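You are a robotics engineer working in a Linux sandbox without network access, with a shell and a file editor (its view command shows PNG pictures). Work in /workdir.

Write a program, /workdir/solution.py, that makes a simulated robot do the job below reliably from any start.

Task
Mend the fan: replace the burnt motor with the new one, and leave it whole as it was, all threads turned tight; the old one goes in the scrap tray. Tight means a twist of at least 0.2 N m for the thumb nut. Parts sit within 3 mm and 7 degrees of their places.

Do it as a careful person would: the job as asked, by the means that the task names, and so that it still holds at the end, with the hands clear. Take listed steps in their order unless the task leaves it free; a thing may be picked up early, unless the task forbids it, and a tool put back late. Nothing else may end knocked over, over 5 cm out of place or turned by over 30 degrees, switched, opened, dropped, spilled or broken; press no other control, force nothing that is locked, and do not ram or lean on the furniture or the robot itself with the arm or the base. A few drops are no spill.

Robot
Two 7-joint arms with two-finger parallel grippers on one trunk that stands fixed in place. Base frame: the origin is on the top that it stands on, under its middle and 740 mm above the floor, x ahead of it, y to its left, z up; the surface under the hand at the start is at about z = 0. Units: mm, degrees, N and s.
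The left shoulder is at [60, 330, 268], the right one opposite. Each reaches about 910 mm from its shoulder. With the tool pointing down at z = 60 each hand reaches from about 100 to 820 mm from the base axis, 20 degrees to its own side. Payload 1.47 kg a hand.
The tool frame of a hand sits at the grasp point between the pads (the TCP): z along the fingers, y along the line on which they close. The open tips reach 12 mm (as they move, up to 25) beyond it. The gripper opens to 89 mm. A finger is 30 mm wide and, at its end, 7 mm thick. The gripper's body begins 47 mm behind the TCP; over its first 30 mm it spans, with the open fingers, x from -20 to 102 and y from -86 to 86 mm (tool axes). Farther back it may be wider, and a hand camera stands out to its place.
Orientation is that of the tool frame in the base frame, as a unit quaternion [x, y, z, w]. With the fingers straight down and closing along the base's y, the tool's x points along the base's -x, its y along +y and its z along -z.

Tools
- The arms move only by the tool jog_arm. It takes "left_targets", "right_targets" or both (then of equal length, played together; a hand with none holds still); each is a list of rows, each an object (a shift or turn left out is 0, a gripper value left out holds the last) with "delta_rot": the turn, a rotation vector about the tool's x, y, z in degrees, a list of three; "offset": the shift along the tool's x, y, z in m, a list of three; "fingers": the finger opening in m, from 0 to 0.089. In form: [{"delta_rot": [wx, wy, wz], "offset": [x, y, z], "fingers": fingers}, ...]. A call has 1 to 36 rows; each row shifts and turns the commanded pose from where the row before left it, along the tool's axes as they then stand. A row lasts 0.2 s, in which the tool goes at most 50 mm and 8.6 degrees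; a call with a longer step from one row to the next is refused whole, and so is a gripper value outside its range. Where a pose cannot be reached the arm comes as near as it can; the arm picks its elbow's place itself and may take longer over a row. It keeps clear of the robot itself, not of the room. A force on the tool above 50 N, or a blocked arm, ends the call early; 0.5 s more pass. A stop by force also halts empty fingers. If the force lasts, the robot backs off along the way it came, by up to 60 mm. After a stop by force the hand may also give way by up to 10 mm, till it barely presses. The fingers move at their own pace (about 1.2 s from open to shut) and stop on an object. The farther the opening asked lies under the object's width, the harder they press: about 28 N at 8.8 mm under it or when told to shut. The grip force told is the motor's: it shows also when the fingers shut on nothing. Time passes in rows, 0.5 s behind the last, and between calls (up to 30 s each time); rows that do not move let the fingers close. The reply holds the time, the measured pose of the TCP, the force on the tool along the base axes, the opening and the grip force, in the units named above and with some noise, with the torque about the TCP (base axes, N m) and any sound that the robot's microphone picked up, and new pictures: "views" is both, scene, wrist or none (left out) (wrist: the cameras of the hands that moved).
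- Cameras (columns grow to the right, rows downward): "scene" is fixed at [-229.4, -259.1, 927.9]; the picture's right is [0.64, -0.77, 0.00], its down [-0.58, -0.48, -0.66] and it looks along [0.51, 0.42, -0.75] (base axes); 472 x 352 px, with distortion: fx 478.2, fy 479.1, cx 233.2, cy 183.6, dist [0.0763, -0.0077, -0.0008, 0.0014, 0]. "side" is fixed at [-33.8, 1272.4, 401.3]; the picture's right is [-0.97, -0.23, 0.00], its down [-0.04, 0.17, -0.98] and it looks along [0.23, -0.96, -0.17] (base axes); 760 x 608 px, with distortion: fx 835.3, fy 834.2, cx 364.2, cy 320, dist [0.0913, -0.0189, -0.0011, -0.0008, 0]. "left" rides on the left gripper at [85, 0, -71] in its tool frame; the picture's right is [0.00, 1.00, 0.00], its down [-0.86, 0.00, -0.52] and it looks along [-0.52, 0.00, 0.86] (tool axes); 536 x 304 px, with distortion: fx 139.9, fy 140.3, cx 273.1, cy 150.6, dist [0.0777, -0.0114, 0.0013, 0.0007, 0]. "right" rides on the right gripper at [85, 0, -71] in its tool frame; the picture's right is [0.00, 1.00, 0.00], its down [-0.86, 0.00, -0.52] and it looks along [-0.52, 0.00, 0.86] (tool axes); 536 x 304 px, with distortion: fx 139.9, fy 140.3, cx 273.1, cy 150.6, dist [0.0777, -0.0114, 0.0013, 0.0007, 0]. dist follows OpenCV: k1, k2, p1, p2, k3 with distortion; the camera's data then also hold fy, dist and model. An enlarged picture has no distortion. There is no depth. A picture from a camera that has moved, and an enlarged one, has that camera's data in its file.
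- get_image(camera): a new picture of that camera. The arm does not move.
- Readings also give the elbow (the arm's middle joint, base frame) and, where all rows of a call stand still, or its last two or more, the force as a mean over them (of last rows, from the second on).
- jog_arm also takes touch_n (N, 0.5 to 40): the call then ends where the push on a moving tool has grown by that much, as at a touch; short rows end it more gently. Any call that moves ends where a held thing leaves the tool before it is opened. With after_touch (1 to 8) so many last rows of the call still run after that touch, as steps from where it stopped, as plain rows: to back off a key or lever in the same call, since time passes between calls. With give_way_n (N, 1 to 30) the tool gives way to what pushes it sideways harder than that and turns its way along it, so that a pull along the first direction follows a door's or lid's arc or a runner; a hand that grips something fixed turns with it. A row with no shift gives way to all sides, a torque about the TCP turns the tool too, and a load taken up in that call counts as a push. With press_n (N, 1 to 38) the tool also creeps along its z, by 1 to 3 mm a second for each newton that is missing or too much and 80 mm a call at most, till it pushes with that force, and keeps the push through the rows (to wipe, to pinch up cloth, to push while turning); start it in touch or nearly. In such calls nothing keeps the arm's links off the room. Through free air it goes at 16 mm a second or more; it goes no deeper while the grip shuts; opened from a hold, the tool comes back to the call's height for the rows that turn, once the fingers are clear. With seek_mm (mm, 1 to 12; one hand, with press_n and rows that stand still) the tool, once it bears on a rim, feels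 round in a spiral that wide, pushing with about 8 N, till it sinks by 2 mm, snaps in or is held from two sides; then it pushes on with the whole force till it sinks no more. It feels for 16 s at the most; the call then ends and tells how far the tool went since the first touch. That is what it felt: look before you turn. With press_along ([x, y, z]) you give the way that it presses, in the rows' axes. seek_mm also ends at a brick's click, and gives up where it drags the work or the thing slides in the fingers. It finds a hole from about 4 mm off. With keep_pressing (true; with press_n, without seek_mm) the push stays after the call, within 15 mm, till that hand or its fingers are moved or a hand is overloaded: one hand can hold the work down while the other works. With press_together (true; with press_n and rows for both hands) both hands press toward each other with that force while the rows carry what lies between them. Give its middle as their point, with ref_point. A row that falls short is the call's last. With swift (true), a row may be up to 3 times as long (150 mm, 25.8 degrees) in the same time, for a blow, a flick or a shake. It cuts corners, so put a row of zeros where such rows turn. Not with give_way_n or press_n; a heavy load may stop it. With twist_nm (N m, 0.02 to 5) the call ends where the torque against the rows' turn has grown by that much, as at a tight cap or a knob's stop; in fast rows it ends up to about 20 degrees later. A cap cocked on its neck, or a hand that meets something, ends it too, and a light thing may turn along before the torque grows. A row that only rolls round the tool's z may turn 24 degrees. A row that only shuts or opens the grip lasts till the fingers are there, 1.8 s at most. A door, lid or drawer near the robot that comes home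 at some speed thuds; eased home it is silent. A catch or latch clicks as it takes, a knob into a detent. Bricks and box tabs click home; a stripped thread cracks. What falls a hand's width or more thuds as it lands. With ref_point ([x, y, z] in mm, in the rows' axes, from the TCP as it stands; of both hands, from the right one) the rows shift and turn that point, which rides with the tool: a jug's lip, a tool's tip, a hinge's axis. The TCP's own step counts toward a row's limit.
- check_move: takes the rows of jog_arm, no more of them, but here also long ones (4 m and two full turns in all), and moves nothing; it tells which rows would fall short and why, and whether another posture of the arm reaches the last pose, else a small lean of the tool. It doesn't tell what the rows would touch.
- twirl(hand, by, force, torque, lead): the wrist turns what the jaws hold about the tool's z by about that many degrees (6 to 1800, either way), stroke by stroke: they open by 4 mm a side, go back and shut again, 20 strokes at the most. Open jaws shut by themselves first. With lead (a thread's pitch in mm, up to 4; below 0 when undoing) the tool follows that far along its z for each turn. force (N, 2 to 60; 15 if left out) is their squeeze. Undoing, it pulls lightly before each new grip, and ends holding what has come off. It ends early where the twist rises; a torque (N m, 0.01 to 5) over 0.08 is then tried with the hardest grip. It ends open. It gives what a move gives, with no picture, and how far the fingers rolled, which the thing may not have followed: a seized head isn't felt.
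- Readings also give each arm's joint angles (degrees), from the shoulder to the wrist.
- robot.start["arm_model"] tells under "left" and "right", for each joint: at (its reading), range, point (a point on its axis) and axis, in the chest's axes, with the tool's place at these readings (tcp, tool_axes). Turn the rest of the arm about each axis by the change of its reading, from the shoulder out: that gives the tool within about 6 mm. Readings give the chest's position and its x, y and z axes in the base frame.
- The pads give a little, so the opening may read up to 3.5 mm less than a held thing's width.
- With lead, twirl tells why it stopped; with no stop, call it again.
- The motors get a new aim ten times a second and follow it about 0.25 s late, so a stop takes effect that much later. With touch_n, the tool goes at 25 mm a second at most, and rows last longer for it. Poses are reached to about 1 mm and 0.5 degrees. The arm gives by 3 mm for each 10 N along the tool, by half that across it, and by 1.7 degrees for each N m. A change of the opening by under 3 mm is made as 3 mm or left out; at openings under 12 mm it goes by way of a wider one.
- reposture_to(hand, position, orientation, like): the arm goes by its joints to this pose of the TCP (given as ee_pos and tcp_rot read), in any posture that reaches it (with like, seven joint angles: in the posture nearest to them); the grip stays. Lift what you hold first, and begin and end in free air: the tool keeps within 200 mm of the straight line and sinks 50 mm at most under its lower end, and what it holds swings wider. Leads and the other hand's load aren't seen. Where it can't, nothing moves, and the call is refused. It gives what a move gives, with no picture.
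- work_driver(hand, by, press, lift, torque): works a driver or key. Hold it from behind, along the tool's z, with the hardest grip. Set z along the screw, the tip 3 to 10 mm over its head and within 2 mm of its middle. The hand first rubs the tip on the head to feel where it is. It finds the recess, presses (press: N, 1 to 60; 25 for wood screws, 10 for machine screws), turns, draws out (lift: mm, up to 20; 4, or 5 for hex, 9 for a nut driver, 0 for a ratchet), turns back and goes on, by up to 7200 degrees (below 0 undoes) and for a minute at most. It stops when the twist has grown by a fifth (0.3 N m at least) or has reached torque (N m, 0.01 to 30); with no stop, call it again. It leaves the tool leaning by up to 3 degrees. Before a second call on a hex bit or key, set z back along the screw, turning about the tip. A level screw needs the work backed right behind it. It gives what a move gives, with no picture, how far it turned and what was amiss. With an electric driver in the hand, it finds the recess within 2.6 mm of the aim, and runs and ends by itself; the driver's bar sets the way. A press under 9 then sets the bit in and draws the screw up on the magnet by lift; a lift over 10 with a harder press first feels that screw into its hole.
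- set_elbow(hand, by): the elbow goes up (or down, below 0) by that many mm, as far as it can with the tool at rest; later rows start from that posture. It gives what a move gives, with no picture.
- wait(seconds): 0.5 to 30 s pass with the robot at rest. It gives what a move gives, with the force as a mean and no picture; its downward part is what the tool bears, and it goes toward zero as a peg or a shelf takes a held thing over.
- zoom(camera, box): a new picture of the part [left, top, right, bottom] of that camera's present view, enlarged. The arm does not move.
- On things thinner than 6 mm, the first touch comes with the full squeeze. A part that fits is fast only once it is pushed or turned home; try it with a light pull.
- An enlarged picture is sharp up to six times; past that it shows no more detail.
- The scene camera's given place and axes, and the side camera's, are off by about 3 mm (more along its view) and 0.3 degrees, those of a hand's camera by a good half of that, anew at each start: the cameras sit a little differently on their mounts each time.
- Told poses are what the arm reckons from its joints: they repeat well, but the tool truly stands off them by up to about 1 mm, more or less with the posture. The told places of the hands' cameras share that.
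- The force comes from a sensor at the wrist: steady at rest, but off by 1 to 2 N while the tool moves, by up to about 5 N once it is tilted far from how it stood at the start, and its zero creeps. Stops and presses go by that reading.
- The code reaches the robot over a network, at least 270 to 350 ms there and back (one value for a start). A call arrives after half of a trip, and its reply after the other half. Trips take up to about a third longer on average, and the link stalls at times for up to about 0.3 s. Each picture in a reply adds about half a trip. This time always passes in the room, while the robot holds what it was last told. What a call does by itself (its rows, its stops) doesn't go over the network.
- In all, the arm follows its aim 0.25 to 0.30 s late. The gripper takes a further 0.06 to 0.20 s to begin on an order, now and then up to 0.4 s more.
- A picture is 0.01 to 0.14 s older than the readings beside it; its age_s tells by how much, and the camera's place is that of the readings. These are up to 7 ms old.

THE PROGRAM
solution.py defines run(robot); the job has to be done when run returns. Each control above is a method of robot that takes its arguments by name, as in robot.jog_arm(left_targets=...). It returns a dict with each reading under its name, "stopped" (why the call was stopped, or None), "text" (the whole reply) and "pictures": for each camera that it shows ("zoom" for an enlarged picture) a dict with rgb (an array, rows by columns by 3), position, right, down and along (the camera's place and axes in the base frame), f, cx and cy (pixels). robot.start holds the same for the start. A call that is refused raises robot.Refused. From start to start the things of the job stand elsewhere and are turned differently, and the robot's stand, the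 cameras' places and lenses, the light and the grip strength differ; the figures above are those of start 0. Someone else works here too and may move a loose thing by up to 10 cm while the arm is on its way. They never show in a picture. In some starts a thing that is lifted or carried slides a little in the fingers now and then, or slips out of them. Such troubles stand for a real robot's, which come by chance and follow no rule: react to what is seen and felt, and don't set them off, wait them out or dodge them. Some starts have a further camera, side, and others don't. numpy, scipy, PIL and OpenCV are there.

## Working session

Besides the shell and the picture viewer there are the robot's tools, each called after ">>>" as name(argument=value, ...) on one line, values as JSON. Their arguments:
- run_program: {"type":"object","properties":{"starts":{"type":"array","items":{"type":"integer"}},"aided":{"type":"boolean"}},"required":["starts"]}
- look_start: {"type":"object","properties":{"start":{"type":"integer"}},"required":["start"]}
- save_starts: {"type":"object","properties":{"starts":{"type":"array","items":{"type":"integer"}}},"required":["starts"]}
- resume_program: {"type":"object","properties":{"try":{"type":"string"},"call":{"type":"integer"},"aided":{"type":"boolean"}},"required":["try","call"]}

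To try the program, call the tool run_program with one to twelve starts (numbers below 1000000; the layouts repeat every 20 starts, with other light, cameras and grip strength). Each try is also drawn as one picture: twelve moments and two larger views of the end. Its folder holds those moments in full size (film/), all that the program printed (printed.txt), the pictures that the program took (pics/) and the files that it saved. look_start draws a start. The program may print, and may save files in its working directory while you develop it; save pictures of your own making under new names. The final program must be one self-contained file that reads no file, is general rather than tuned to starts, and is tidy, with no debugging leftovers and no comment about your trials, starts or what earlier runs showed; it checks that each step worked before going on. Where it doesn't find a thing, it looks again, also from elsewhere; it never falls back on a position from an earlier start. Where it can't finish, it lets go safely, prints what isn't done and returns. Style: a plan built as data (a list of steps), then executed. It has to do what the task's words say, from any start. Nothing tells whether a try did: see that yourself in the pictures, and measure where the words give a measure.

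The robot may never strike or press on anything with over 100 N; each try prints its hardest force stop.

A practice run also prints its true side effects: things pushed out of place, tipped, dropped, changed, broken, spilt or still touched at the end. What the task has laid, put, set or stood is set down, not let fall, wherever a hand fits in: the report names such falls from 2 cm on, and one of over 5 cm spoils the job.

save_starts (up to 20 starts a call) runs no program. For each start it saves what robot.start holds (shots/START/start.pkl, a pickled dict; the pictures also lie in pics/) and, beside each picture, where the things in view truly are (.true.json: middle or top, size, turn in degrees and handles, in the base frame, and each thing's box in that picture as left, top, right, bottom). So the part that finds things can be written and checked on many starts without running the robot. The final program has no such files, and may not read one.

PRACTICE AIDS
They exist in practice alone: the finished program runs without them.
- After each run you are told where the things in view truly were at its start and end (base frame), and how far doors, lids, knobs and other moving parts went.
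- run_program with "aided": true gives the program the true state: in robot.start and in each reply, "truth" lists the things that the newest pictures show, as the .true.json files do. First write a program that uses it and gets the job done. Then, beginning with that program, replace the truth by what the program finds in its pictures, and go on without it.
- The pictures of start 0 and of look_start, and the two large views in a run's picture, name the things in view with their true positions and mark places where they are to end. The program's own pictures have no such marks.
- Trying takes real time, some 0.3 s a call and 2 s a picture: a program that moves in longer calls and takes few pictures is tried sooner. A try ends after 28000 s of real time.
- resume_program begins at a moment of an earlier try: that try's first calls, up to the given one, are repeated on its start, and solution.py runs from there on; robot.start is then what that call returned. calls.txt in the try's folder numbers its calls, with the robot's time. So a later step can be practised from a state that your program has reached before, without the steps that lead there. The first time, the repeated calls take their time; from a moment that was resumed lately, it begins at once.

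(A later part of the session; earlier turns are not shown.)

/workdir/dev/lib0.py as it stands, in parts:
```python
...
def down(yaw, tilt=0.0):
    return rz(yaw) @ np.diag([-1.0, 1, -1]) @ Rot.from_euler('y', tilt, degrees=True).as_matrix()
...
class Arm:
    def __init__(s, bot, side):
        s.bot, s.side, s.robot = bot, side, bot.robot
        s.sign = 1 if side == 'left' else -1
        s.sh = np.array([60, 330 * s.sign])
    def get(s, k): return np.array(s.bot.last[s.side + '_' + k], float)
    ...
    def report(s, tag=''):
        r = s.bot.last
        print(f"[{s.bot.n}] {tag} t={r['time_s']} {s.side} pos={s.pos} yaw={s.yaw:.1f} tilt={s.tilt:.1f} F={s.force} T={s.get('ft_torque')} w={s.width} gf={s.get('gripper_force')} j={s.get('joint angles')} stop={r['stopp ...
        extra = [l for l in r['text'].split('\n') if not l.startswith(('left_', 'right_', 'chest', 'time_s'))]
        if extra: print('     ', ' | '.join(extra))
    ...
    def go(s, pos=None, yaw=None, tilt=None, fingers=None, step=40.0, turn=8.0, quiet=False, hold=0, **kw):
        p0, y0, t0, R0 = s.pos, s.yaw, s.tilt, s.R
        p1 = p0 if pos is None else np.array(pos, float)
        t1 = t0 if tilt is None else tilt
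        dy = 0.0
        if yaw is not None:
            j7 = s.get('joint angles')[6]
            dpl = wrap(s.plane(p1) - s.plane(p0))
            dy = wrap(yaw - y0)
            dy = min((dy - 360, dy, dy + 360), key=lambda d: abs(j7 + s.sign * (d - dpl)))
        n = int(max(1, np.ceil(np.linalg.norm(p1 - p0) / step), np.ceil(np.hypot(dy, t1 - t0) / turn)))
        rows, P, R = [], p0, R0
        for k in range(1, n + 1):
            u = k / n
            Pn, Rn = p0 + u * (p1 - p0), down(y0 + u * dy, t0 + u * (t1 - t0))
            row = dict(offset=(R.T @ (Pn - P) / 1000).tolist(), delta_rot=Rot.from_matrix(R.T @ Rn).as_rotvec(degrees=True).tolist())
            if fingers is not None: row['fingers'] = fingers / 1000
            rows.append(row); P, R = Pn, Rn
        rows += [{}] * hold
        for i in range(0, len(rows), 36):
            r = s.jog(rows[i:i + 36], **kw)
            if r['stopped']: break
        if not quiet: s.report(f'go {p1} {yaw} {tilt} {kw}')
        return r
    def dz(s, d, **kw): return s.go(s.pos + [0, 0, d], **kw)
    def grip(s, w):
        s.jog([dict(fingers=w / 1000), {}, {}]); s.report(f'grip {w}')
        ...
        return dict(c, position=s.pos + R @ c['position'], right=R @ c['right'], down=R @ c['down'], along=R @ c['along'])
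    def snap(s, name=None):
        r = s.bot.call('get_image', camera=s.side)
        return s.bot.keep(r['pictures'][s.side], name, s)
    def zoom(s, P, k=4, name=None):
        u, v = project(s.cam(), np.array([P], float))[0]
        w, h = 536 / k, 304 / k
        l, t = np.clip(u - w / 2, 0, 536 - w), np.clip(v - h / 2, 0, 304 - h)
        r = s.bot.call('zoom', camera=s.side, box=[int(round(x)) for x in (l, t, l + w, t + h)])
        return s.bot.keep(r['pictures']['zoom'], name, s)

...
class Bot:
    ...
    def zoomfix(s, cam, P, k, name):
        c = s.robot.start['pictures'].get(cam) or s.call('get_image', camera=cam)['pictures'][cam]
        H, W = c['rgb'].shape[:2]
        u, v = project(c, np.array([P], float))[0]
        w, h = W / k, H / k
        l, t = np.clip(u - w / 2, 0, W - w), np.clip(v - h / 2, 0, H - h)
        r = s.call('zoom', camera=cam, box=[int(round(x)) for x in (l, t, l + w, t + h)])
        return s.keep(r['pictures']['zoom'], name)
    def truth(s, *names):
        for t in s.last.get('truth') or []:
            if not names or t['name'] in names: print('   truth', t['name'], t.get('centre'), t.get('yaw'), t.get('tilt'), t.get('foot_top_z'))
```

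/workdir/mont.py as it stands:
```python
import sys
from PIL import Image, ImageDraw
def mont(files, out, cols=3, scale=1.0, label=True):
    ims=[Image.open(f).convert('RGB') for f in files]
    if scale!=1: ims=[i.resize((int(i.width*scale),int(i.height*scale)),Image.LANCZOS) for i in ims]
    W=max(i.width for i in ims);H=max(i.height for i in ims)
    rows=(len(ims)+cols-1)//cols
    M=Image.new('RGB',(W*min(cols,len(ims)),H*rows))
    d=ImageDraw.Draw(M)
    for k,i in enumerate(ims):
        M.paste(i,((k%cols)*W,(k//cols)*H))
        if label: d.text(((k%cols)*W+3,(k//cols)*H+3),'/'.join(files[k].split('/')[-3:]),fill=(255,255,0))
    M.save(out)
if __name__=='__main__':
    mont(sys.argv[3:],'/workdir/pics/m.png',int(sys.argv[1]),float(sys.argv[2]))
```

>>> run_program(starts=[19], aided=true)

```text
start 19: the program ran to its end; ended at 93 s after 47 calls; force stops 0; side effects: none; picture: runs/003_start19/film.png
truly, at the start (base frame, mm): new motor middle [144.0, 159.0, 41.0], turned -75.0 degrees; grommet middle [180.0, -40.0, 45.0], turned -90.0 degrees; motor bridge middle [180.0, -40.0, 46.0], turned -90.0 degrees; fan wheel middle [181.0, -41.0, 86.0], turned -90.0 degrees; thumb nut middle [180.0, 14.0, 60.0], turned -90.0 degrees; thumb nut middle [180.0, -94.0, 60.0], turned -90.0 degrees; fan guard middle [180.0, -40.0, 112.0], turned -90.0 degrees; burnt motor middle [193.0, -40.0, 47.0], turned -90.0 degrees; scrap top [240.0, -400.0, 4.0], turned -90.0 degrees; leaflet middle [398.0, 3.0, 133.0], turned -92.0 degrees; scrap tray middle [240.0, -400.0, 18.0], turned -90.0 degrees; fan frame middle [180.0, -40.0, 53.0], turned -90.0 degrees
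truly, at the end (base frame, mm): new motor middle [144.0, 159.0, 41.0], turned -75.0 degrees; grommet middle [180.0, -40.0, 45.0], turned -90.0 degrees; motor bridge middle [180.0, -40.0, 46.0], turned -90.0 degrees; fan wheel middle [181.0, -41.0, 86.0], turned -90.0 degrees; thumb nut middle [180.0, 14.0, 60.0], turned -90.0 degrees; thumb nut middle [180.0, -94.0, 60.0], turned -90.0 degrees; fan guard middle [180.0, -40.0, 112.0], turned -90.0 degrees; burnt motor middle [193.0, -40.0, 47.0], turned -90.0 degrees; scrap top [240.0, -400.0, 4.0], turned -90.0 degrees; fan frame middle [180.0, -40.0, 53.0], turned -90.0 degrees; scrap tray middle [240.0, -400.0, 18.0], turned -90.0 degrees; leaflet middle [398.0, 3.0, 133.0], turned -92.0 degrees
n the row's line, as far along as the tool got
[28] grip 89 t=65.6 right pos=[ 219.9 -224.4   44.5] yaw=0.3 tilt=-0.1 F=[0.1 0.2 0.1] T=[-0.03  0.01  0.  ] w=88.3 gf=0.0 j=[  70.7  -55.2  -61.6  179.8  -61.5   55.2 -109.8] stop=None
      right joints allow a turn about the tool's z of: [290.0, -70.0]
[29] go [ 220. -225.  200.] 0 0 {} t=67.3 right pos=[ 220.  -225.2  200.7] yaw=-0.5 tilt=0.2 F=[0.3 0.1 0.7] T=[-0.01  0.05  0.  ] w=88.3 gf=0.1 j=[  77.1  -74.2  -32.6  163.1  -31.    88.8 -111.5] stop=None
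      right joints allow a turn about the tool's z of: [320.0, -100.0]
[30] go [180. -40. 175.] 0 0 {} t=69.2 right pos=[179.7 -39.5 174.1] yaw=0.2 tilt=-0.1 F=[-0.1  0.1  0.5] T=[ 0.   -0.01  0.  ] w=88.3 gf=0.0 j=[102.4 -32.1 -33.  151.1 -20.   58.5 -95.7] stop=None
      right joints allow a turn about the tool's z of: [340.0, -120.0]
[33] go [180. -40. 175.] -45 0 {} t=72.4 right pos=[180.3 -39.9 175.2] yaw=-45.3 tilt=0.3 F=[0.1 0.2 0.3] T=[-0.03  0.01 -0.01] w=88.3 gf=0.1 j=[ 93.  -30.1 -24.5 151.6 -14.2  56.9 -55.5] stop=None
      right joints allow a turn about the tool's z of: [300.0, -160.0]
[36] go [180. -40. 175.] -90 0 {} t=75.7 right pos=[179.7 -40.7 174.6] yaw=-89.6 tilt=0.2 F=[-0.1 -0.1  0.3] T=[ 0.01 -0.02  0.01] w=88.3 gf=0.0 j=[ 84.3 -28.8 -16.2 152.1  -9.4  55.8 -15. ] stop=None
      right joints allow a turn about the tool's z of: [250.0, -210.0]
[39] go [180. -40. 175.] -135 0 {} t=78.9 right pos=[179.7 -40.1 175.2] yaw=-135.3 tilt=-0.1 F=[0.2 0.3 0.4] T=[-0.04  0.03  0.  ] w=88.3 gf=0.1 j=[ 75.9 -27.7  -8.  151.8  -4.5  55.8  26.7] stop=None
      right joints allow a turn about the tool's z of: [210.0, -250.0]
[42] go [180. -40. 175.] -180 0 {} t=82.1 right pos=[180.  -40.1 175.1] yaw=-179.7 tilt=0.1 F=[-0.2  0.   0.2] T=[-0.01 -0.02  0.01] w=88.3 gf=0.1 j=[ 68.  -27.5  -0.4 152.   -0.4  55.5  67.6] stop=None
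      right joints allow a turn about the tool's z of: [160.0, -300.0]
[45] go [ 220. -225.  200.] -90 0 {} t=86.7 right pos=[ 220.5 -225.   200.6] yaw=-90.0 tilt=0.2 F=[-0.1 -0.5  0.1] T=[ 0.06 -0.02  0.  ] w=88.3 gf=0.1 j=[ 70.7 -71.3 -29.  163.9 -27.2  85.4 -27. ] stop=None
      right joints allow a turn about the tool's z of: [250.0, -190.0]
[46] go [ 180. -200.  130.] 75 30 {} t=91.7 right pos=[ 180.4 -199.6  129.5] yaw=74.9 tilt=30.4 F=[-0.6 -0.2  0.2] T=[ 0.11 -0.07  0.03] w=88.3 gf=0.0 j=[ 136.   -75.5  -69.   151.9  -46.8  111.4 -142.2] stop=None
      right joints allow a turn about the tool's z of: [360.0, -60.0]
```

```bash
cd /workdir; head -48 runs/003_start19/printed.txt | cut -c1-330; python3 mont.py 3 1.2 runs/003_start19/p0*.png
```

```text
[2] go [330. 330. 320.] 0 None {} t=10.7 left pos=[330.3 330.6 322.4] yaw=0.1 tilt=-0.2 F=[ 0.   0.  -0.1] T=[0.   0.01 0.  ] w=88.8 gf=0.1 j=[-42.  -48.6  26.6 135.6  19.8  89.7 156.4] stop=None
      left joints allow a turn about the tool's z of: [360.0, -90.0]
[3] go [ 220. -225.  300.] 0 0 {} t=12.4 right pos=[ 219.1 -225.1  300. ] yaw=-0.1 tilt=-0.2 F=[0.1 0.  0.2] T=[0.01 0.03 0.01] w=88.8 gf=0.1 j=[  63.5  -63.3  -16.1  147.7  -14.6   94.5 -125. ] stop=None
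      right joints allow a turn about the tool's z of: [330.0, -140.0]
[4] go [ 220. -225.   45.] 0 0 {} t=14.7 right pos=[ 218.6 -224.1   44.8] yaw=0.1 tilt=0.6 F=[0.3 0.4 0. ] T=[-0.05  0.07  0.  ] w=88.8 gf=0.0 j=[  62.7  -47.2  -50.2  181.   -50.3   46.6 -116.8] stop=None
      right joints allow a turn about the tool's z of: [290.0, -70.0]
[5] grip 89 t=16.2 right pos=[ 219.3 -224.2   44.9] yaw=0.2 tilt=0.3 F=[0.4 0.3 0.2] T=[-0.05  0.07  0.01] w=88.8 gf=0.1 j=[  62.7  -47.1  -50.1  180.9  -50.3   46.6 -116.8] stop=None
      right joints allow a turn about the tool's z of: [290.0, -70.0]
[6] go [ 220. -225.    0.] 0 0 {'touch_n': 3} t=21.3 right pos=[ 219.7 -224.4   12.2] yaw=0.1 tilt=0.2 F=[ 0.3 -0.2  0.8] T=[-0.02  0.03  0.01] w=88.8 gf=0.1 j=[  80.1  -47.5  -77.3  178.3  -75.4   47.9 -102.5] stop=stopped in row 19 (right hand): the force on the tool changed by as much as was asked; the commanded pose now lies
      right joints allow a turn about the tool's z of: [150.0, -70.0] | stopped in row 19 (right hand): the force on the tool changed by as much as was asked; the commanded pose now lies on the row's line, as far along as the tool got
[8] grip 70 t=24.4 right pos=[ 219.3 -225.3   44.7] yaw=0.1 tilt=-0.1 F=[0.1 0.1 0.3] T=[-0.01  0.02  0.01] w=70.1 gf=0.0 j=[  72.7  -58.1  -64.1  179.4  -63.9   58.5 -108. ] stop=None
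      right joints allow a turn about the tool's z of: [290.0, -70.0]
[9] go [ 220. -225.    0.] 0 0 {'touch_n': 3} t=28.5 right pos=[ 220.4 -225.2   18.5] yaw=0.1 tilt=-0.0 F=[ 0.2 -0.1  1. ] T=[-0.04 -0.02  0.02] w=70.1 gf=0.0 j=[  77.2  -49.1  -74.   178.9  -73.    49.2 -104.4] stop=stopped in row 16 (right hand): the force on the tool changed by as much as was asked; the commanded pose now lie
      right joints allow a turn about the tool's z of: [100.0, -70.0] | stopped in row 16 (right hand): the force on the tool changed by as much as was asked; the commanded pose now lies on the row's line, as far along as the tool got
[11] grip 50 t=31.6 right pos=[ 219.2 -225.3   45.2] yaw=-0.3 tilt=-0.1 F=[0.1 0.  0.2] T=[0.   0.03 0.  ] w=49.9 gf=0.0 j=[  72.3  -57.9  -63.4  179.6  -63.4   58.2 -107.7] stop=None
      right joints allow a turn about the tool's z of: [290.0, -70.0]
[12] go [ 220. -225.    0.] 0 0 {'touch_n': 3} t=35.1 right pos=[ 219.  -224.    22.8] yaw=-0.3 tilt=0.0 F=[0.  0.4 1.2] T=[-0.05 -0.03  0.  ] w=49.9 gf=0.0 j=[  76.1  -50.1  -71.8  179.2  -71.1   50.1 -104.5] stop=stopped in row 13 (right hand): the force on the tool changed by as much as was asked; the commanded pose now lies 
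      right joints allow a turn about the tool's z of: [70.0, -70.0] | stopped in row 13 (right hand): the force on the tool changed by as much as was asked; the commanded pose now lies on the row's line, as far along as the tool got
[14] grip 35 t=38.1 right pos=[ 220.6 -225.5   45.1] yaw=0.2 tilt=-0.0 F=[ 0.   0.1 -0.1] T=[-0.01  0.01  0.  ] w=34.7 gf=0.0 j=[  71.8  -57.8  -63.8  179.5  -63.5   57.8 -108.9] stop=None
      right joints allow a turn about the tool's z of: [290.0, -70.0]
[15] go [ 220. -225.    0.] 0 0 {'touch_n': 3} t=41.6 right pos=[ 220.5 -225.    24.2] yaw=0.2 tilt=-0.1 F=[0.1 0.2 1. ] T=[0.   0.02 0.  ] w=34.7 gf=0.4 j=[  75.6  -49.6  -70.4  179.1  -69.9   50.1 -105.5] stop=stopped in row 12 (right hand): the force on the tool changed by as much as was asked; the commanded pose now lies on 
      right joints allow a turn about the tool's z of: [80.0, -70.0] | stopped in row 12 (right hand): the force on the tool changed by as much as was asked; the commanded pose now lies on the row's line, as far along as the tool got
[17] grip 24 t=44.6 right pos=[ 220.  -225.3   44.9] yaw=-0.3 tilt=0.2 F=[0.1 0.  0.4] T=[0.   0.02 0.01] w=24.0 gf=0.2 j=[  72.1  -56.7  -63.2  179.3  -62.6   57.2 -108.5] stop=None
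      right joints allow a turn about the tool's z of: [290.0, -70.0]
[18] go [ 220. -225.    0.] 0 0 {'touch_n': 3} t=47.9 right pos=[ 219.9 -225.5   25. ] yaw=-0.2 tilt=-0.1 F=[ 0.  -0.1  0.7] T=[ 0.01 -0.02  0.  ] w=24.0 gf=0.0 j=[  73.9  -49.6  -69.6  179.7  -69.4   49.4 -106.3] stop=stopped in row 12 (right hand): the force on the tool changed by as much as was asked; the commanded pose now l
      right joints allow a turn about the tool's z of: [50.0, -70.0] | stopped in row 12 (right hand): the force on the tool changed by as much as was asked; the commanded pose now lies on the row's line, as far along as the tool got
[20] grip 12 t=51.1 right pos=[ 219.6 -224.9   44.9] yaw=0.3 tilt=0.1 F=[0.2 0.3 0.2] T=[-0.03  0.03  0.  ] w=12.0 gf=0.1 j=[  71.6  -56.3  -62.5  179.5  -62.2   56.7 -109.3] stop=None
      right joints allow a turn about the tool's z of: [290.0, -70.0]
[21] go [ 220. -225.    0.] 0 0 {'touch_n': 3} t=54.5 right pos=[ 219.9 -225.    24.9] yaw=0.3 tilt=0.1 F=[0.1 0.4 1. ] T=[-0.04  0.03  0.01] w=12.0 gf=0.0 j=[  74.6  -48.4  -69.   179.3  -68.3   48.7 -106.7] stop=stopped in row 12 (right hand): the force on the tool changed by as much as was asked; the commanded pose now lies o
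      right joints allow a turn about the tool's z of: [60.0, -70.0] | stopped in row 12 (right hand): the force on the tool changed by as much as was asked; the commanded pose now lies on the row's line, as far along as the tool got
[23] grip 0 t=57.3 right pos=[ 220.2 -225.1   45. ] yaw=-0.3 tilt=-0.1 F=[0.3 0.3 0.4] T=[-0.04  0.04 -0.01] w=0.0 gf=22.8 j=[  70.8  -55.9  -62.   179.8  -61.9   55.9 -109.2] stop=None
      right joints allow a turn about the tool's z of: [290.0, -70.0]
[24] go [ 220. -225.    0.] 0 0 {'touch_n': 3} t=60.7 right pos=[ 220.2 -225.3   24. ] yaw=-0.2 tilt=-0.1 F=[0.2 0.2 0.8] T=[0.   0.01 0.01] w=0.0 gf=23.2 j=[  73.9  -47.4  -68.6  179.5  -68.3   47.5 -106.5] stop=stopped in row 12 (right hand): the force on the tool changed by as much as was asked; the commanded pose now lies on
      right joints allow a turn about the tool's z of: [50.0, -70.0] | stopped in row 12 (right hand): the force on the tool changed by as much as was asked; the commanded pose now lies on the row's line, as far along as the tool got
[28] grip 89 t=65.6 right pos=[ 219.9 -224.4   44.5] yaw=0.3 tilt=-0.1 F=[0.1 0.2 0.1] T=[-0.03  0.01  0.  ] w=88.3 gf=0.0 j=[  70.7  -55.2  -61.6  179.8  -61.5   55.2 -109.8] stop=None
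      right joints allow a turn about the tool's z of: [290.0, -70.0]
[29] go [ 220. -225.  200.] 0 0 {} t=67.3 right pos=[ 220.  -225.2  200.7] yaw=-0.5 tilt=0.2 F=[0.3 0.1 0.7] T=[-0.01  0.05  0.  ] w=88.3 gf=0.1 j=[  77.1  -74.2  -32.6  163.1  -31.    88.8 -111.5] stop=None
      right joints allow a turn about the tool's z of: [320.0, -100.0]
[30] go [180. -40. 175.] 0 0 {} t=69.2 right pos=[179.7 -39.5 174.1] yaw=0.2 tilt=-0.1 F=[-0.1  0.1  0.5] T=[ 0.   -0.01  0.  ] w=88.3 gf=0.0 j=[102.4 -32.1 -33.  151.1 -20.   58.5 -95.7] stop=None
      right joints allow a turn about the tool's z of: [340.0, -120.0]
[33] go [180. -40. 175.] -45 0 {} t=72.4 right pos=[180.3 -39.9 175.2] yaw=-45.3 tilt=0.3 F=[0.1 0.2 0.3] T=[-0.03  0.01 -0.01] w=88.3 gf=0.1 j=[ 93.  -30.1 -24.5 151.6 -14.2  56.9 -55.5] stop=None
      right joints allow a turn about the tool's z of: [300.0, -160.0]
[36] go [180. -40. 175.] -90 0 {} t=75.7 right pos=[179.7 -40.7 174.6] yaw=-89.6 tilt=0.2 F=[-0.1 -0.1  0.3] T=[ 0.01 -0.02  0.01] w=88.3 gf=0.0 j=[ 84.3 -28.8 -16.2 152.1  -9.4  55.8 -15. ] stop=None
      right joints allow a turn about the tool's z of: [250.0, -210.0]
[39] go [180. -40. 175.] -135 0 {} t=78.9 right pos=[179.7 -40.1 175.2] yaw=-135.3 tilt=-0.1 F=[0.2 0.3 0.4] T=[-0.04  0.03  0.  ] w=88.3 gf=0.1 j=[ 75.9 -27.7  -8.  151.8  -4.5  55.8  26.7] stop=None
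      right joints allow a turn about the tool's z of: [210.0, -250.0]
[42] go [180. -40. 175.] -180 0 {} t=82.1 right pos=[180.  -40.1 175.1] yaw=-179.7 tilt=0.1 F=[-0.2  0.   0.2] T=[-0.01 -0.02  0.01] w=88.3 gf=0.1 j=[ 68.  -27.5  -0.4 152.   -0.4  55.5  67.6] stop=None
      right joints allow a turn about the tool's z of: [160.0, -300.0]
```

View /workdir/pics/m.png

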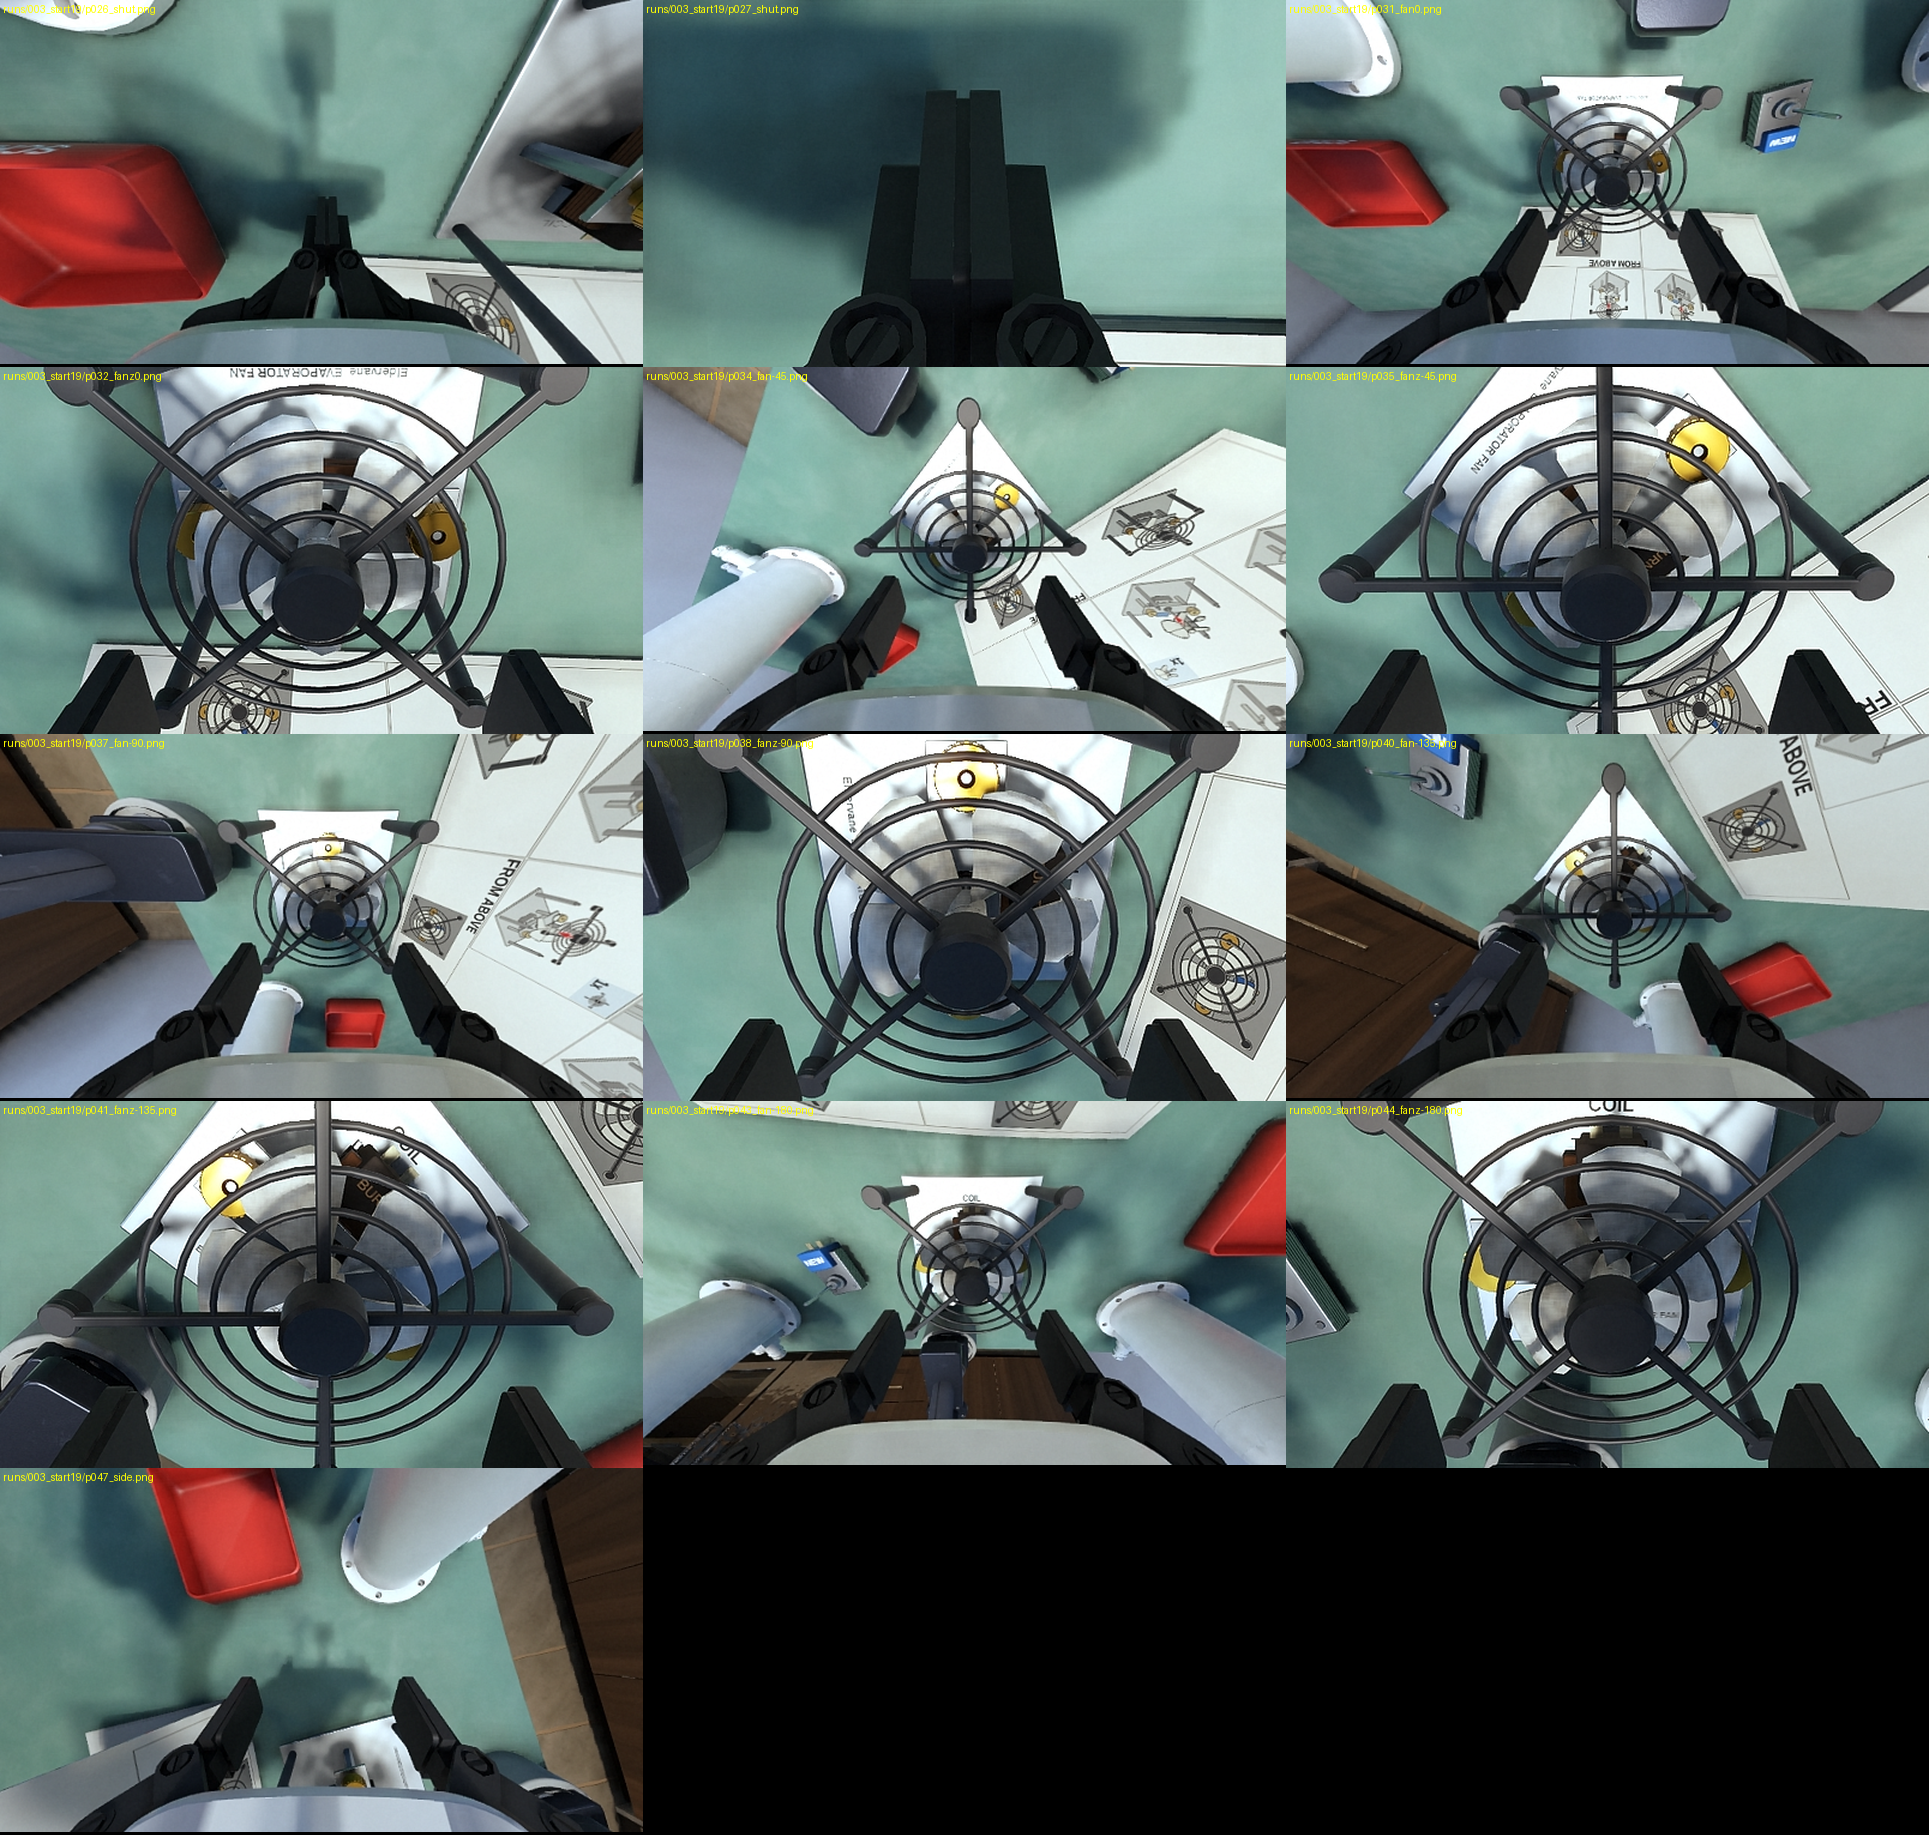

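```bash
cd /workdir; python3 - <<'EOF'
s=open('dev/lib0.py').read()
s=s.replace("""        p0, y0, t0, R0 = s.pos, s.yaw, s.tilt, s.R
""","""        p0, y0, t0, R0 = s.cmd if s.cmd else (s.pos, s.yaw, s.tilt, s.R)
""")
s=s.replace("""        if not quiet: s.report""","""        s.cmd = None if r['stopped'] or 'press_n' in kw or 'give_way_n' in kw else (p1, y0 + dy, t1, R)
        if not quiet: s.report""")
s=s.replace("s.sh = np.array([60, 330 * s.sign])","s.sh = np.array([60, 330 * s.sign]); s.cmd = None")
s=s.replace("s.go(s.pos + [0, 0, d], **kw)","s.go((s.cmd[0] if s.cmd else s.pos) + [0, 0, d], **kw)")
s=s.replace("not l.startswith(('left_', 'right_', 'chest', 'time_s'))]","not l.startswith(('left_', 'right_', 'chest', 'time_s', 'left joints', 'right joints', 'stopped in row'))]")
s=s.replace(""" j={s.get('joint angles')} stop={r['stopped']}")""",""" j7={s.get('joint angles')[6]} {(r['stopped'] or '')[:110]}")""")
s=s.replace("""    def snap(s""","""    def view(s, P, yaw, elev, dist, k=None, name='v'):
        # camera axis at elevation elev (90 = straight down), target in the upper part of the picture
        tilt = elev - 90 + 15
        R = down(yaw, tilt)
        d = Rot.from_euler('y', -15, degrees=True).apply([0, 0, 1.0])
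        tcp = np.array(P, float) - R @ (d * dist + [85, 0, -71])
        s.go(tcp, yaw, tilt, quiet=True)
        return s.zoom(P, k, name)
    def snap(s""")
open('dev/lib0.py','w').write(s)
EOF
cat > dev/e2.py <<'EOF'
def run(robot):
    b = Bot(robot); L, R = b.L, b.Rt
    F = np.array([180, 110, 0.])
    R.go([300, -50, 320], 0, 0)
    R.go([300, -50, 200], 0, 0)
    for d in ([0,0,0],[1,0,0],[0.5,0,0],[0.3,0,0],[0,.3,0],[0,.3,0],[0,-.3,0],[0,-.3,0],[0,0,-.5],[0,0,.5],[0,0,-20],[0,0,20],[30,0,0],[-30,0,0]):
        R.go(R.cmd[0]+d)
    R.go(F+[0,0,190], 0, 0, fingers=45)
    R.go(F+[0,0,135], 0, 0)
    R.zoom(F+[0,0,110],3,'guardpre')
    R.grip(0)
    R.zoom(F+[0,0,110],2,'guardheld')
    for i in range(6):
        R.dz(2.5, step=1)
    R.dz(30)
    R.snap('guardup'); b.truth('fan guard','fan frame')
    b.zoomfix('side', F+[0,0,90], 4, 'side')
EOF
cat dev/lib0.py dev/e2.py > solution.py
```

```text
(no output)
```

>>> run_program(starts=[16], aided=true)

```text
start 16: the program ran to its end; ended at 37 s after 30 calls; force stops 0; side effects: ef frame was pushed out of place; ef guard is still touched; picture: runs/004_start16/film.png
truly, at the start (base frame, mm): new motor middle [295.0, 269.0, 41.0], turned -140.0 degrees; grommet middle [180.0, 110.0, 45.0], turned -90.0 degrees; motor bridge middle [180.0, 110.0, 46.0], turned -90.0 degrees; fan wheel middle [181.0, 109.0, 86.0], turned -90.0 degrees; thumb nut middle [180.0, 164.0, 60.0], turned -90.0 degrees; thumb nut middle [180.0, 56.0, 60.0], turned -90.0 degrees; fan guard middle [180.0, 110.0, 112.0], turned -90.0 degrees; burnt motor middle [194.0, 110.0, 47.0], turned -90.0 degrees; scrap top [240.0, -250.0, 4.0], turned -90.0 degrees; leaflet middle [518.0, 142.0, 133.0],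 turned -87.0 degrees; fan frame middle [180.0, 110.0, 53.0], turned -90.0 degrees
truly, at the end (base frame, mm): new motor middle [295.0, 269.0, 41.0], turned -140.0 degrees; grommet middle [180.0, 110.0, 88.0], turned -90.0 degrees; motor bridge middle [180.0, 110.0, 89.0], turned -90.0 degrees; fan wheel middle [181.0, 109.0, 128.0], turned -90.0 degrees; thumb nut middle [180.0, 164.0, 103.0], turned -90.0 degrees; thumb nut middle [180.0, 56.0, 103.0], turned -90.0 degrees; fan guard middle [181.0, 110.0, 155.0], turned -90.0 degrees; burnt motor middle [194.0, 110.0, 90.0], turned -90.0 degrees; scrap top [240.0, -250.0, 4.0], turned -90.0 degrees; fan frame middle [180.0, 110.0, 96.0], turned -90.0 degrees; leaflet middle [518.0, 142.0, 133.0], turned -87.0 degrees; scrap tray middle [240.0, -250.0, 18.0], turned -90.0 degrees
w=88.8 gf=0.1 j7=-135.4 
[12] go [301.8 -50.  200. ] None None {} t=14.1 right pos=[302.1 -49.8 200.1] yaw=-0.0 tilt=0.0 F=[0.1 0.1 0.2] T=[-0.02  0.01  0.  ] w=88.8 gf=0.2 j7=-135.4 
[13] go [301.8 -50.  180. ] None None {} t=15.3 right pos=[301.8 -50.4 180.1] yaw=-0.0 tilt=0.0 F=[0.2 0.  0.2] T=[0.   0.03 0.  ] w=88.8 gf=0.2 j7=-135.2 
[14] go [301.8 -50.  200. ] None None {} t=16.3 right pos=[301.6 -50.3 200.6] yaw=0.0 tilt=-0.1 F=[0.3 0.1 0.1] T=[-0.02  0.04  0.  ] w=88.8 gf=0.0 j7=-135.3 
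[15] go [331.8 -50.  200. ] None None {} t=17.4 right pos=[332.5 -49.7 200.7] yaw=-0.0 tilt=0.0 F=[0.  0.3 0.2] T=[-0.04  0.    0.  ] w=88.8 gf=0.0 j7=-137.3 
[16] go [301.8 -50.  200. ] None None {} t=18.5 right pos=[301.4 -50.6 199.8] yaw=-0.0 tilt=-0.1 F=[-0.2  0.   0. ] T=[ 0.   -0.02  0.  ] w=88.8 gf=0.1 j7=-135.2 
[17] go [180. 110. 190.] 0 0 {} t=20.7 right pos=[179.8 110.4 190. ] yaw=0.1 tilt=0.0 F=[0.1 0.  0.1] T=[0.   0.01 0.01] w=45.1 gf=0.0 j7=-105.3 
[18] go [180. 110. 135.] 0 0 {} t=22.0 right pos=[179.5 110.4 135.5] yaw=0.1 tilt=0.0 F=[-0.3 -0.1  0.1] T=[ 0.01 -0.03  0.  ] w=45.1 gf=0.1 j7=-102.5 
[20] grip 0 t=24.5 right pos=[179.8 110.1 136.1] yaw=0.1 tilt=0.0 F=[-0.2 -1.4  2.5] T=[-0.02  0.01  0.  ] w=31.9 gf=27.7 j7=-102.5 
[22] go [180.  110.  137.5] None None {} t=26.5 right pos=[179.8 110.1 136.1] yaw=0.1 tilt=0.0 F=[ 0.4  1.1 -2.5] T=[0. 0. 0.] w=31.9 gf=27.8 j7=-102.5 
[23] go [180. 110. 140.] None None {} t=28.0 right pos=[179.7 109.7 136.1] yaw=0.1 tilt=0.0 F=[ 0.4  1.3 -8.3] T=[ 0.02 -0.01  0.01] w=31.9 gf=27.8 j7=-102.6 
[24] go [180.  110.  142.5] None None {} t=29.4 right pos=[179.7 109.5 137.3] yaw=0.1 tilt=0.1 F=[  0.1   0.2 -14. ] T=[-0.02  0.08  0.  ] w=31.9 gf=27.8 j7=-102.8 
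[25] go [180. 110. 145.] None None {} t=30.9 right pos=[179.9 109.6 140.1] yaw=0.1 tilt=0.1 F=[  0.    0.3 -13.9] T=[-0.05  0.05  0.  ] w=31.9 gf=27.9 j7=-103.0 
[26] go [180.  110.  147.5] None None {} t=32.4 right pos=[180.3 109.7 142. ] yaw=0.1 tilt=0.1 F=[  0.2   0.  -14. ] T=[0.   0.09 0.  ] w=31.9 gf=27.9 j7=-103.1 
[27] go [180. 110. 150.] None None {} t=33.9 right pos=[180.3 109.3 144.6] yaw=0.0 tilt=0.1 F=[  0.   -0.2 -13.9] T=[0.03 0.03 0.  ] w=31.9 gf=27.6 j7=-103.3 
[28] go [180. 110. 180.] None None {} t=35.8 right pos=[179.6 110.1 179. ] yaw=0.1 tilt=0.1 F=[  0.2   0.1 -13.9] T=[-0.02  0.08  0.01] w=31.9 gf=28.2 j7=-105.0 
   truth fan guard [181.0, 110.0, 154.0] -90.0 0 [140.0, 169.0]
   truth fan frame [180.0, 110.0, 96.0] -90.0 0 [42.0, 150.0]
```

```bash
cd /workdir; head -12 runs/004_start16/printed.txt | cut -c1-130; python3 mont.py 2 1.2 runs/004_start16/p0*.png
```

```text
[1] go [300. -50. 320.] 0 0 {} t=1.9 right pos=[299.4 -49.9 319.8] yaw=-0.0 tilt=-0.1 F=[0.  0.  0.1] T=[0.   0.01 0.  ] w=88.8 gf
[2] go [300. -50. 200.] 0 0 {} t=3.4 right pos=[300.1 -49.9 200.3] yaw=0.0 tilt=0.1 F=[-0.1  0.1  0.2] T=[-0.01 -0.01  0.  ] w=88.
[3] go [300. -50. 200.] None None {} t=4.5 right pos=[300.3 -49.9 200.2] yaw=-0.0 tilt=0.0 F=[0.1 0.  0.1] T=[-0.01  0.03  0.  ] w
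[4] go [301. -50. 200.] None None {} t=5.5 right pos=[301.4 -50.  200. ] yaw=-0.0 tilt=0.0 F=[0.  0.1 0. ] T=[-0.01  0.    0.  ] w
[5] go [301.5 -50.  200. ] None None {} t=6.6 right pos=[301.3 -50.  200. ] yaw=-0.0 tilt=0.0 F=[0.  0.2 0.1] T=[-0.03  0.    0.  
[6] go [301.8 -50.  200. ] None None {} t=7.6 right pos=[302.2 -49.8 200.1] yaw=-0.0 tilt=0.0 F=[0.1 0.2 0.2] T=[-0.03  0.01  0.  
[7] go [301.8 -49.7 200. ] None None {} t=8.7 right pos=[302.1 -49.8 200.1] yaw=-0.0 tilt=0.0 F=[0.1 0.2 0.2] T=[-0.04  0.01  0.  
[8] go [301.8 -49.4 200. ] None None {} t=9.8 right pos=[302.1 -49.8 200.1] yaw=-0.0 tilt=0.0 F=[0.1 0.1 0.2] T=[-0.02  0.01  0.  
[9] go [301.8 -49.7 200. ] None None {} t=10.9 right pos=[302.1 -49.8 200.1] yaw=-0.0 tilt=0.0 F=[0.2 0.1 0.2] T=[-0.02  0.03  0. 
[10] go [301.8 -50.  200. ] None None {} t=11.9 right pos=[302.1 -49.8 200.1] yaw=-0.0 tilt=0.0 F=[0.1 0.1 0.1] T=[-0.02  0.01  0.
[11] go [301.8 -50.  199.5] None None {} t=13.0 right pos=[302.1 -49.8 200.1] yaw=-0.0 tilt=0.0 F=[0.1 0.2 0.2] T=[-0.03  0.02  0.
[12] go [301.8 -50.  200. ] None None {} t=14.1 right pos=[302.1 -49.8 200.1] yaw=-0.0 tilt=0.0 F=[0.1 0.1 0.2] T=[-0.02  0.01  0.
```

View /workdir/pics/m.png

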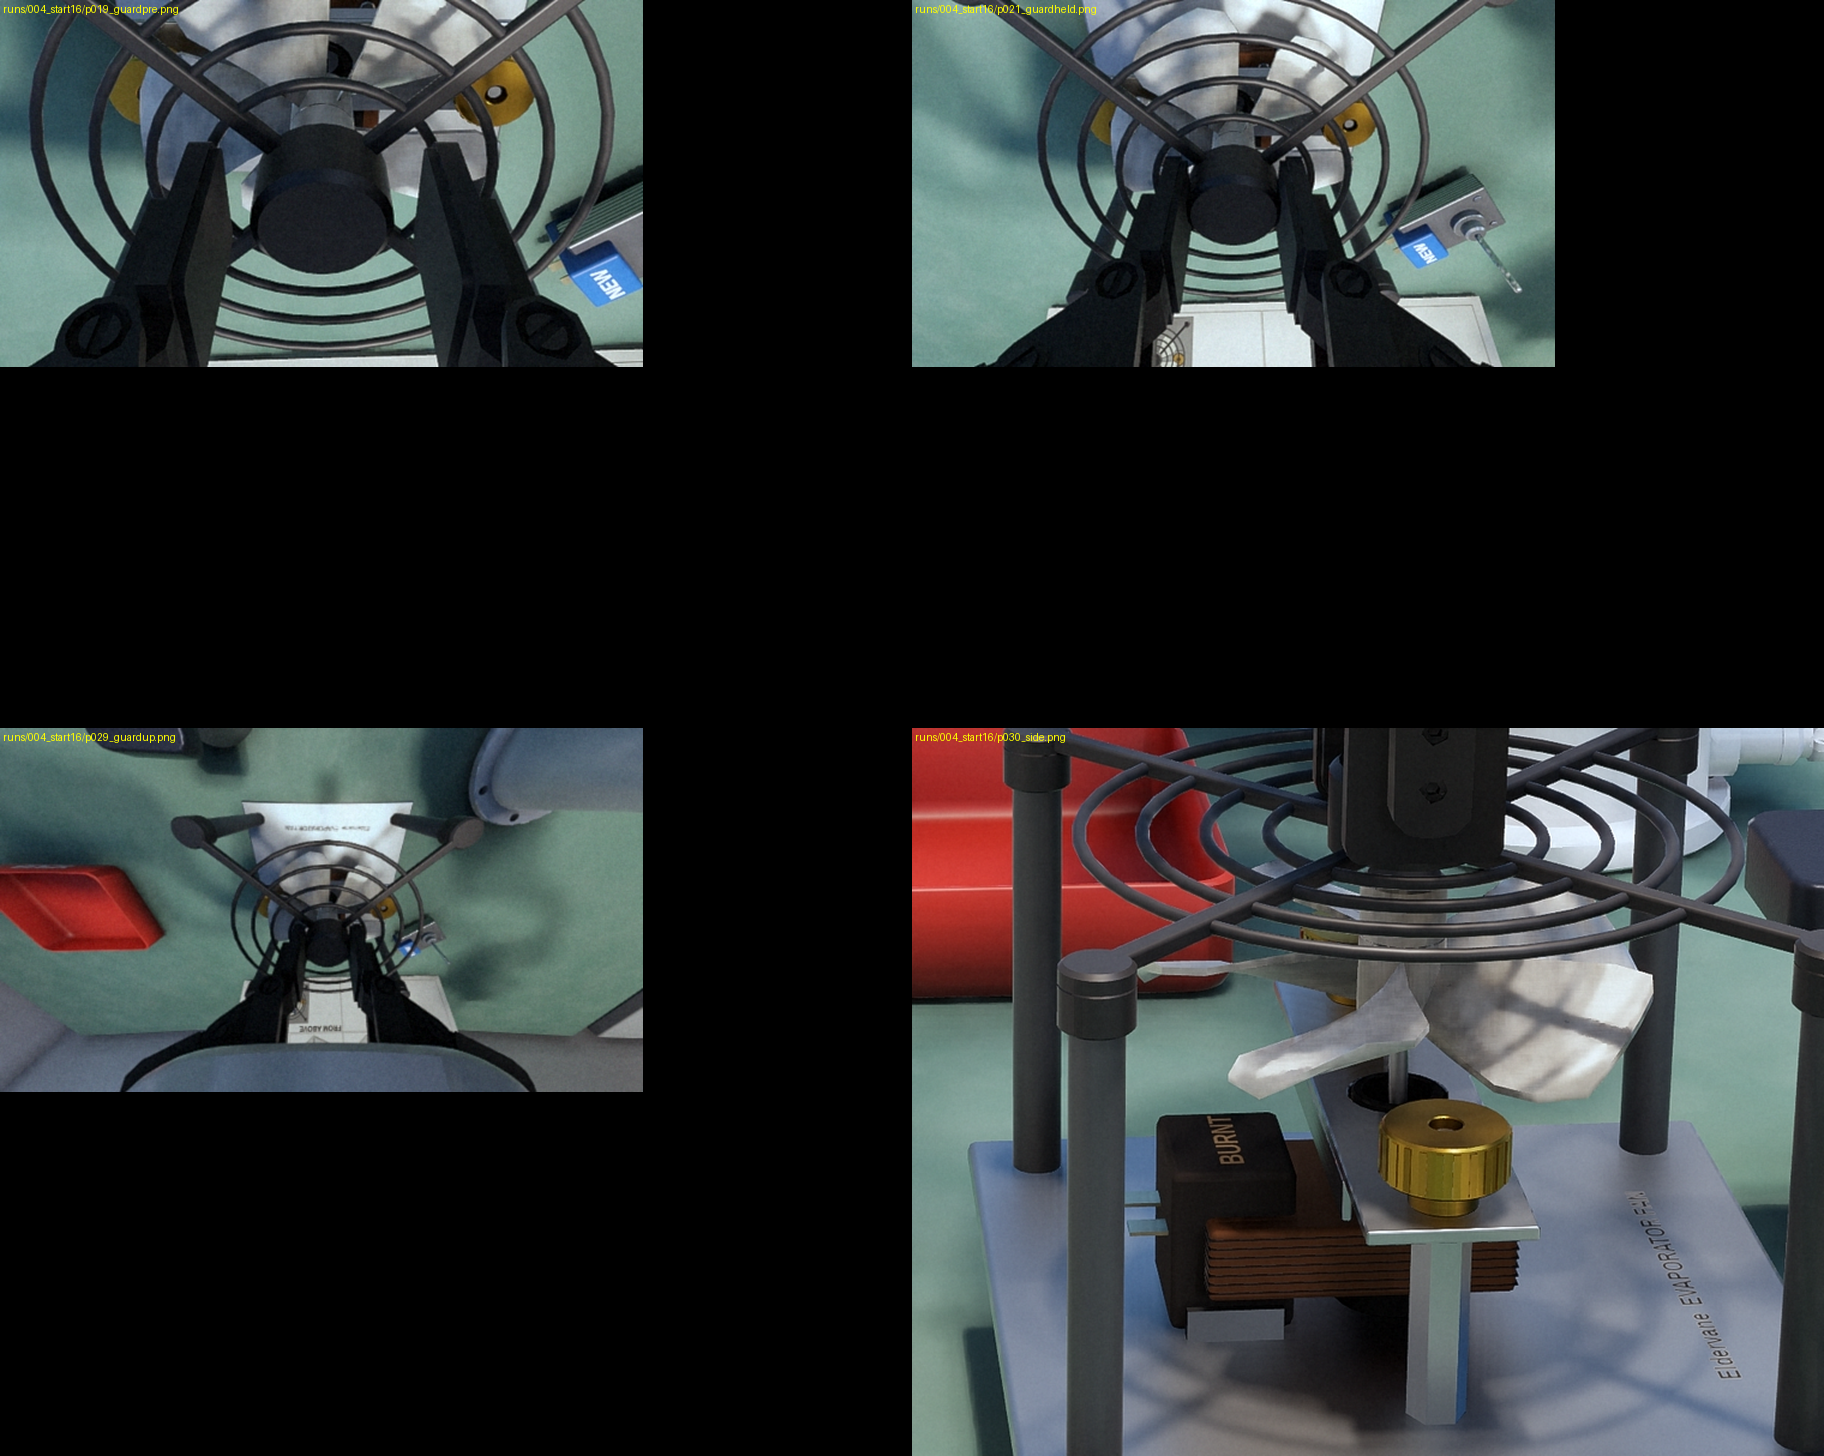

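```bash
cd /workdir; cat > dev/e3.py <<'EOF'
def hold(H, F):
    s = H.sign
    yaw, tilt = -90 * s, -28
    Rm = down(yaw, tilt)
    tip = F + [15, s * 66, 6]          # lowest edge of the shut finger tips
    tcp = tip - Rm @ [15, 0, 24]
    H.go(tcp + [0, s * 70, 150], yaw, tilt, fingers=0)
    H.go(tcp + [0, s * 30, 40])
    H.go(tcp + [0, 0, 6])
    H.go(tcp + [0, 0, 3], press_n=33, keep_pressing=True, press_along=(Rm.T @ [0, 0, -1]).tolist(), hold=6)
    return tcp
def run(robot):
    b = Bot(robot); L, R = b.L, b.Rt
    F = np.array([180, 110, 0.])
    R.go([300, -100, 320], 90, 0)
    L.go([300, 250, 320], 180, 0)
    L.go(F+[0,0,220], 180, 0, fingers=45)
    tcp = hold(R, F)
    L.go(F+[0,0,135])
    L.grip(0)
    b.zoomfix('scene', F+[0,-40,90], 2, 'scene')
    for i in range(8):
        L.dz(2.5, step=1); R.report()
    L.dz(30)
    L.snap('guardup'); b.truth('fan guard','fan frame')
    b.zoomfix('side', F+[0,0,90], 4, 'side')
EOF
cat dev/lib0.py dev/e3.py > solution.py
```

```text
(no output)
```

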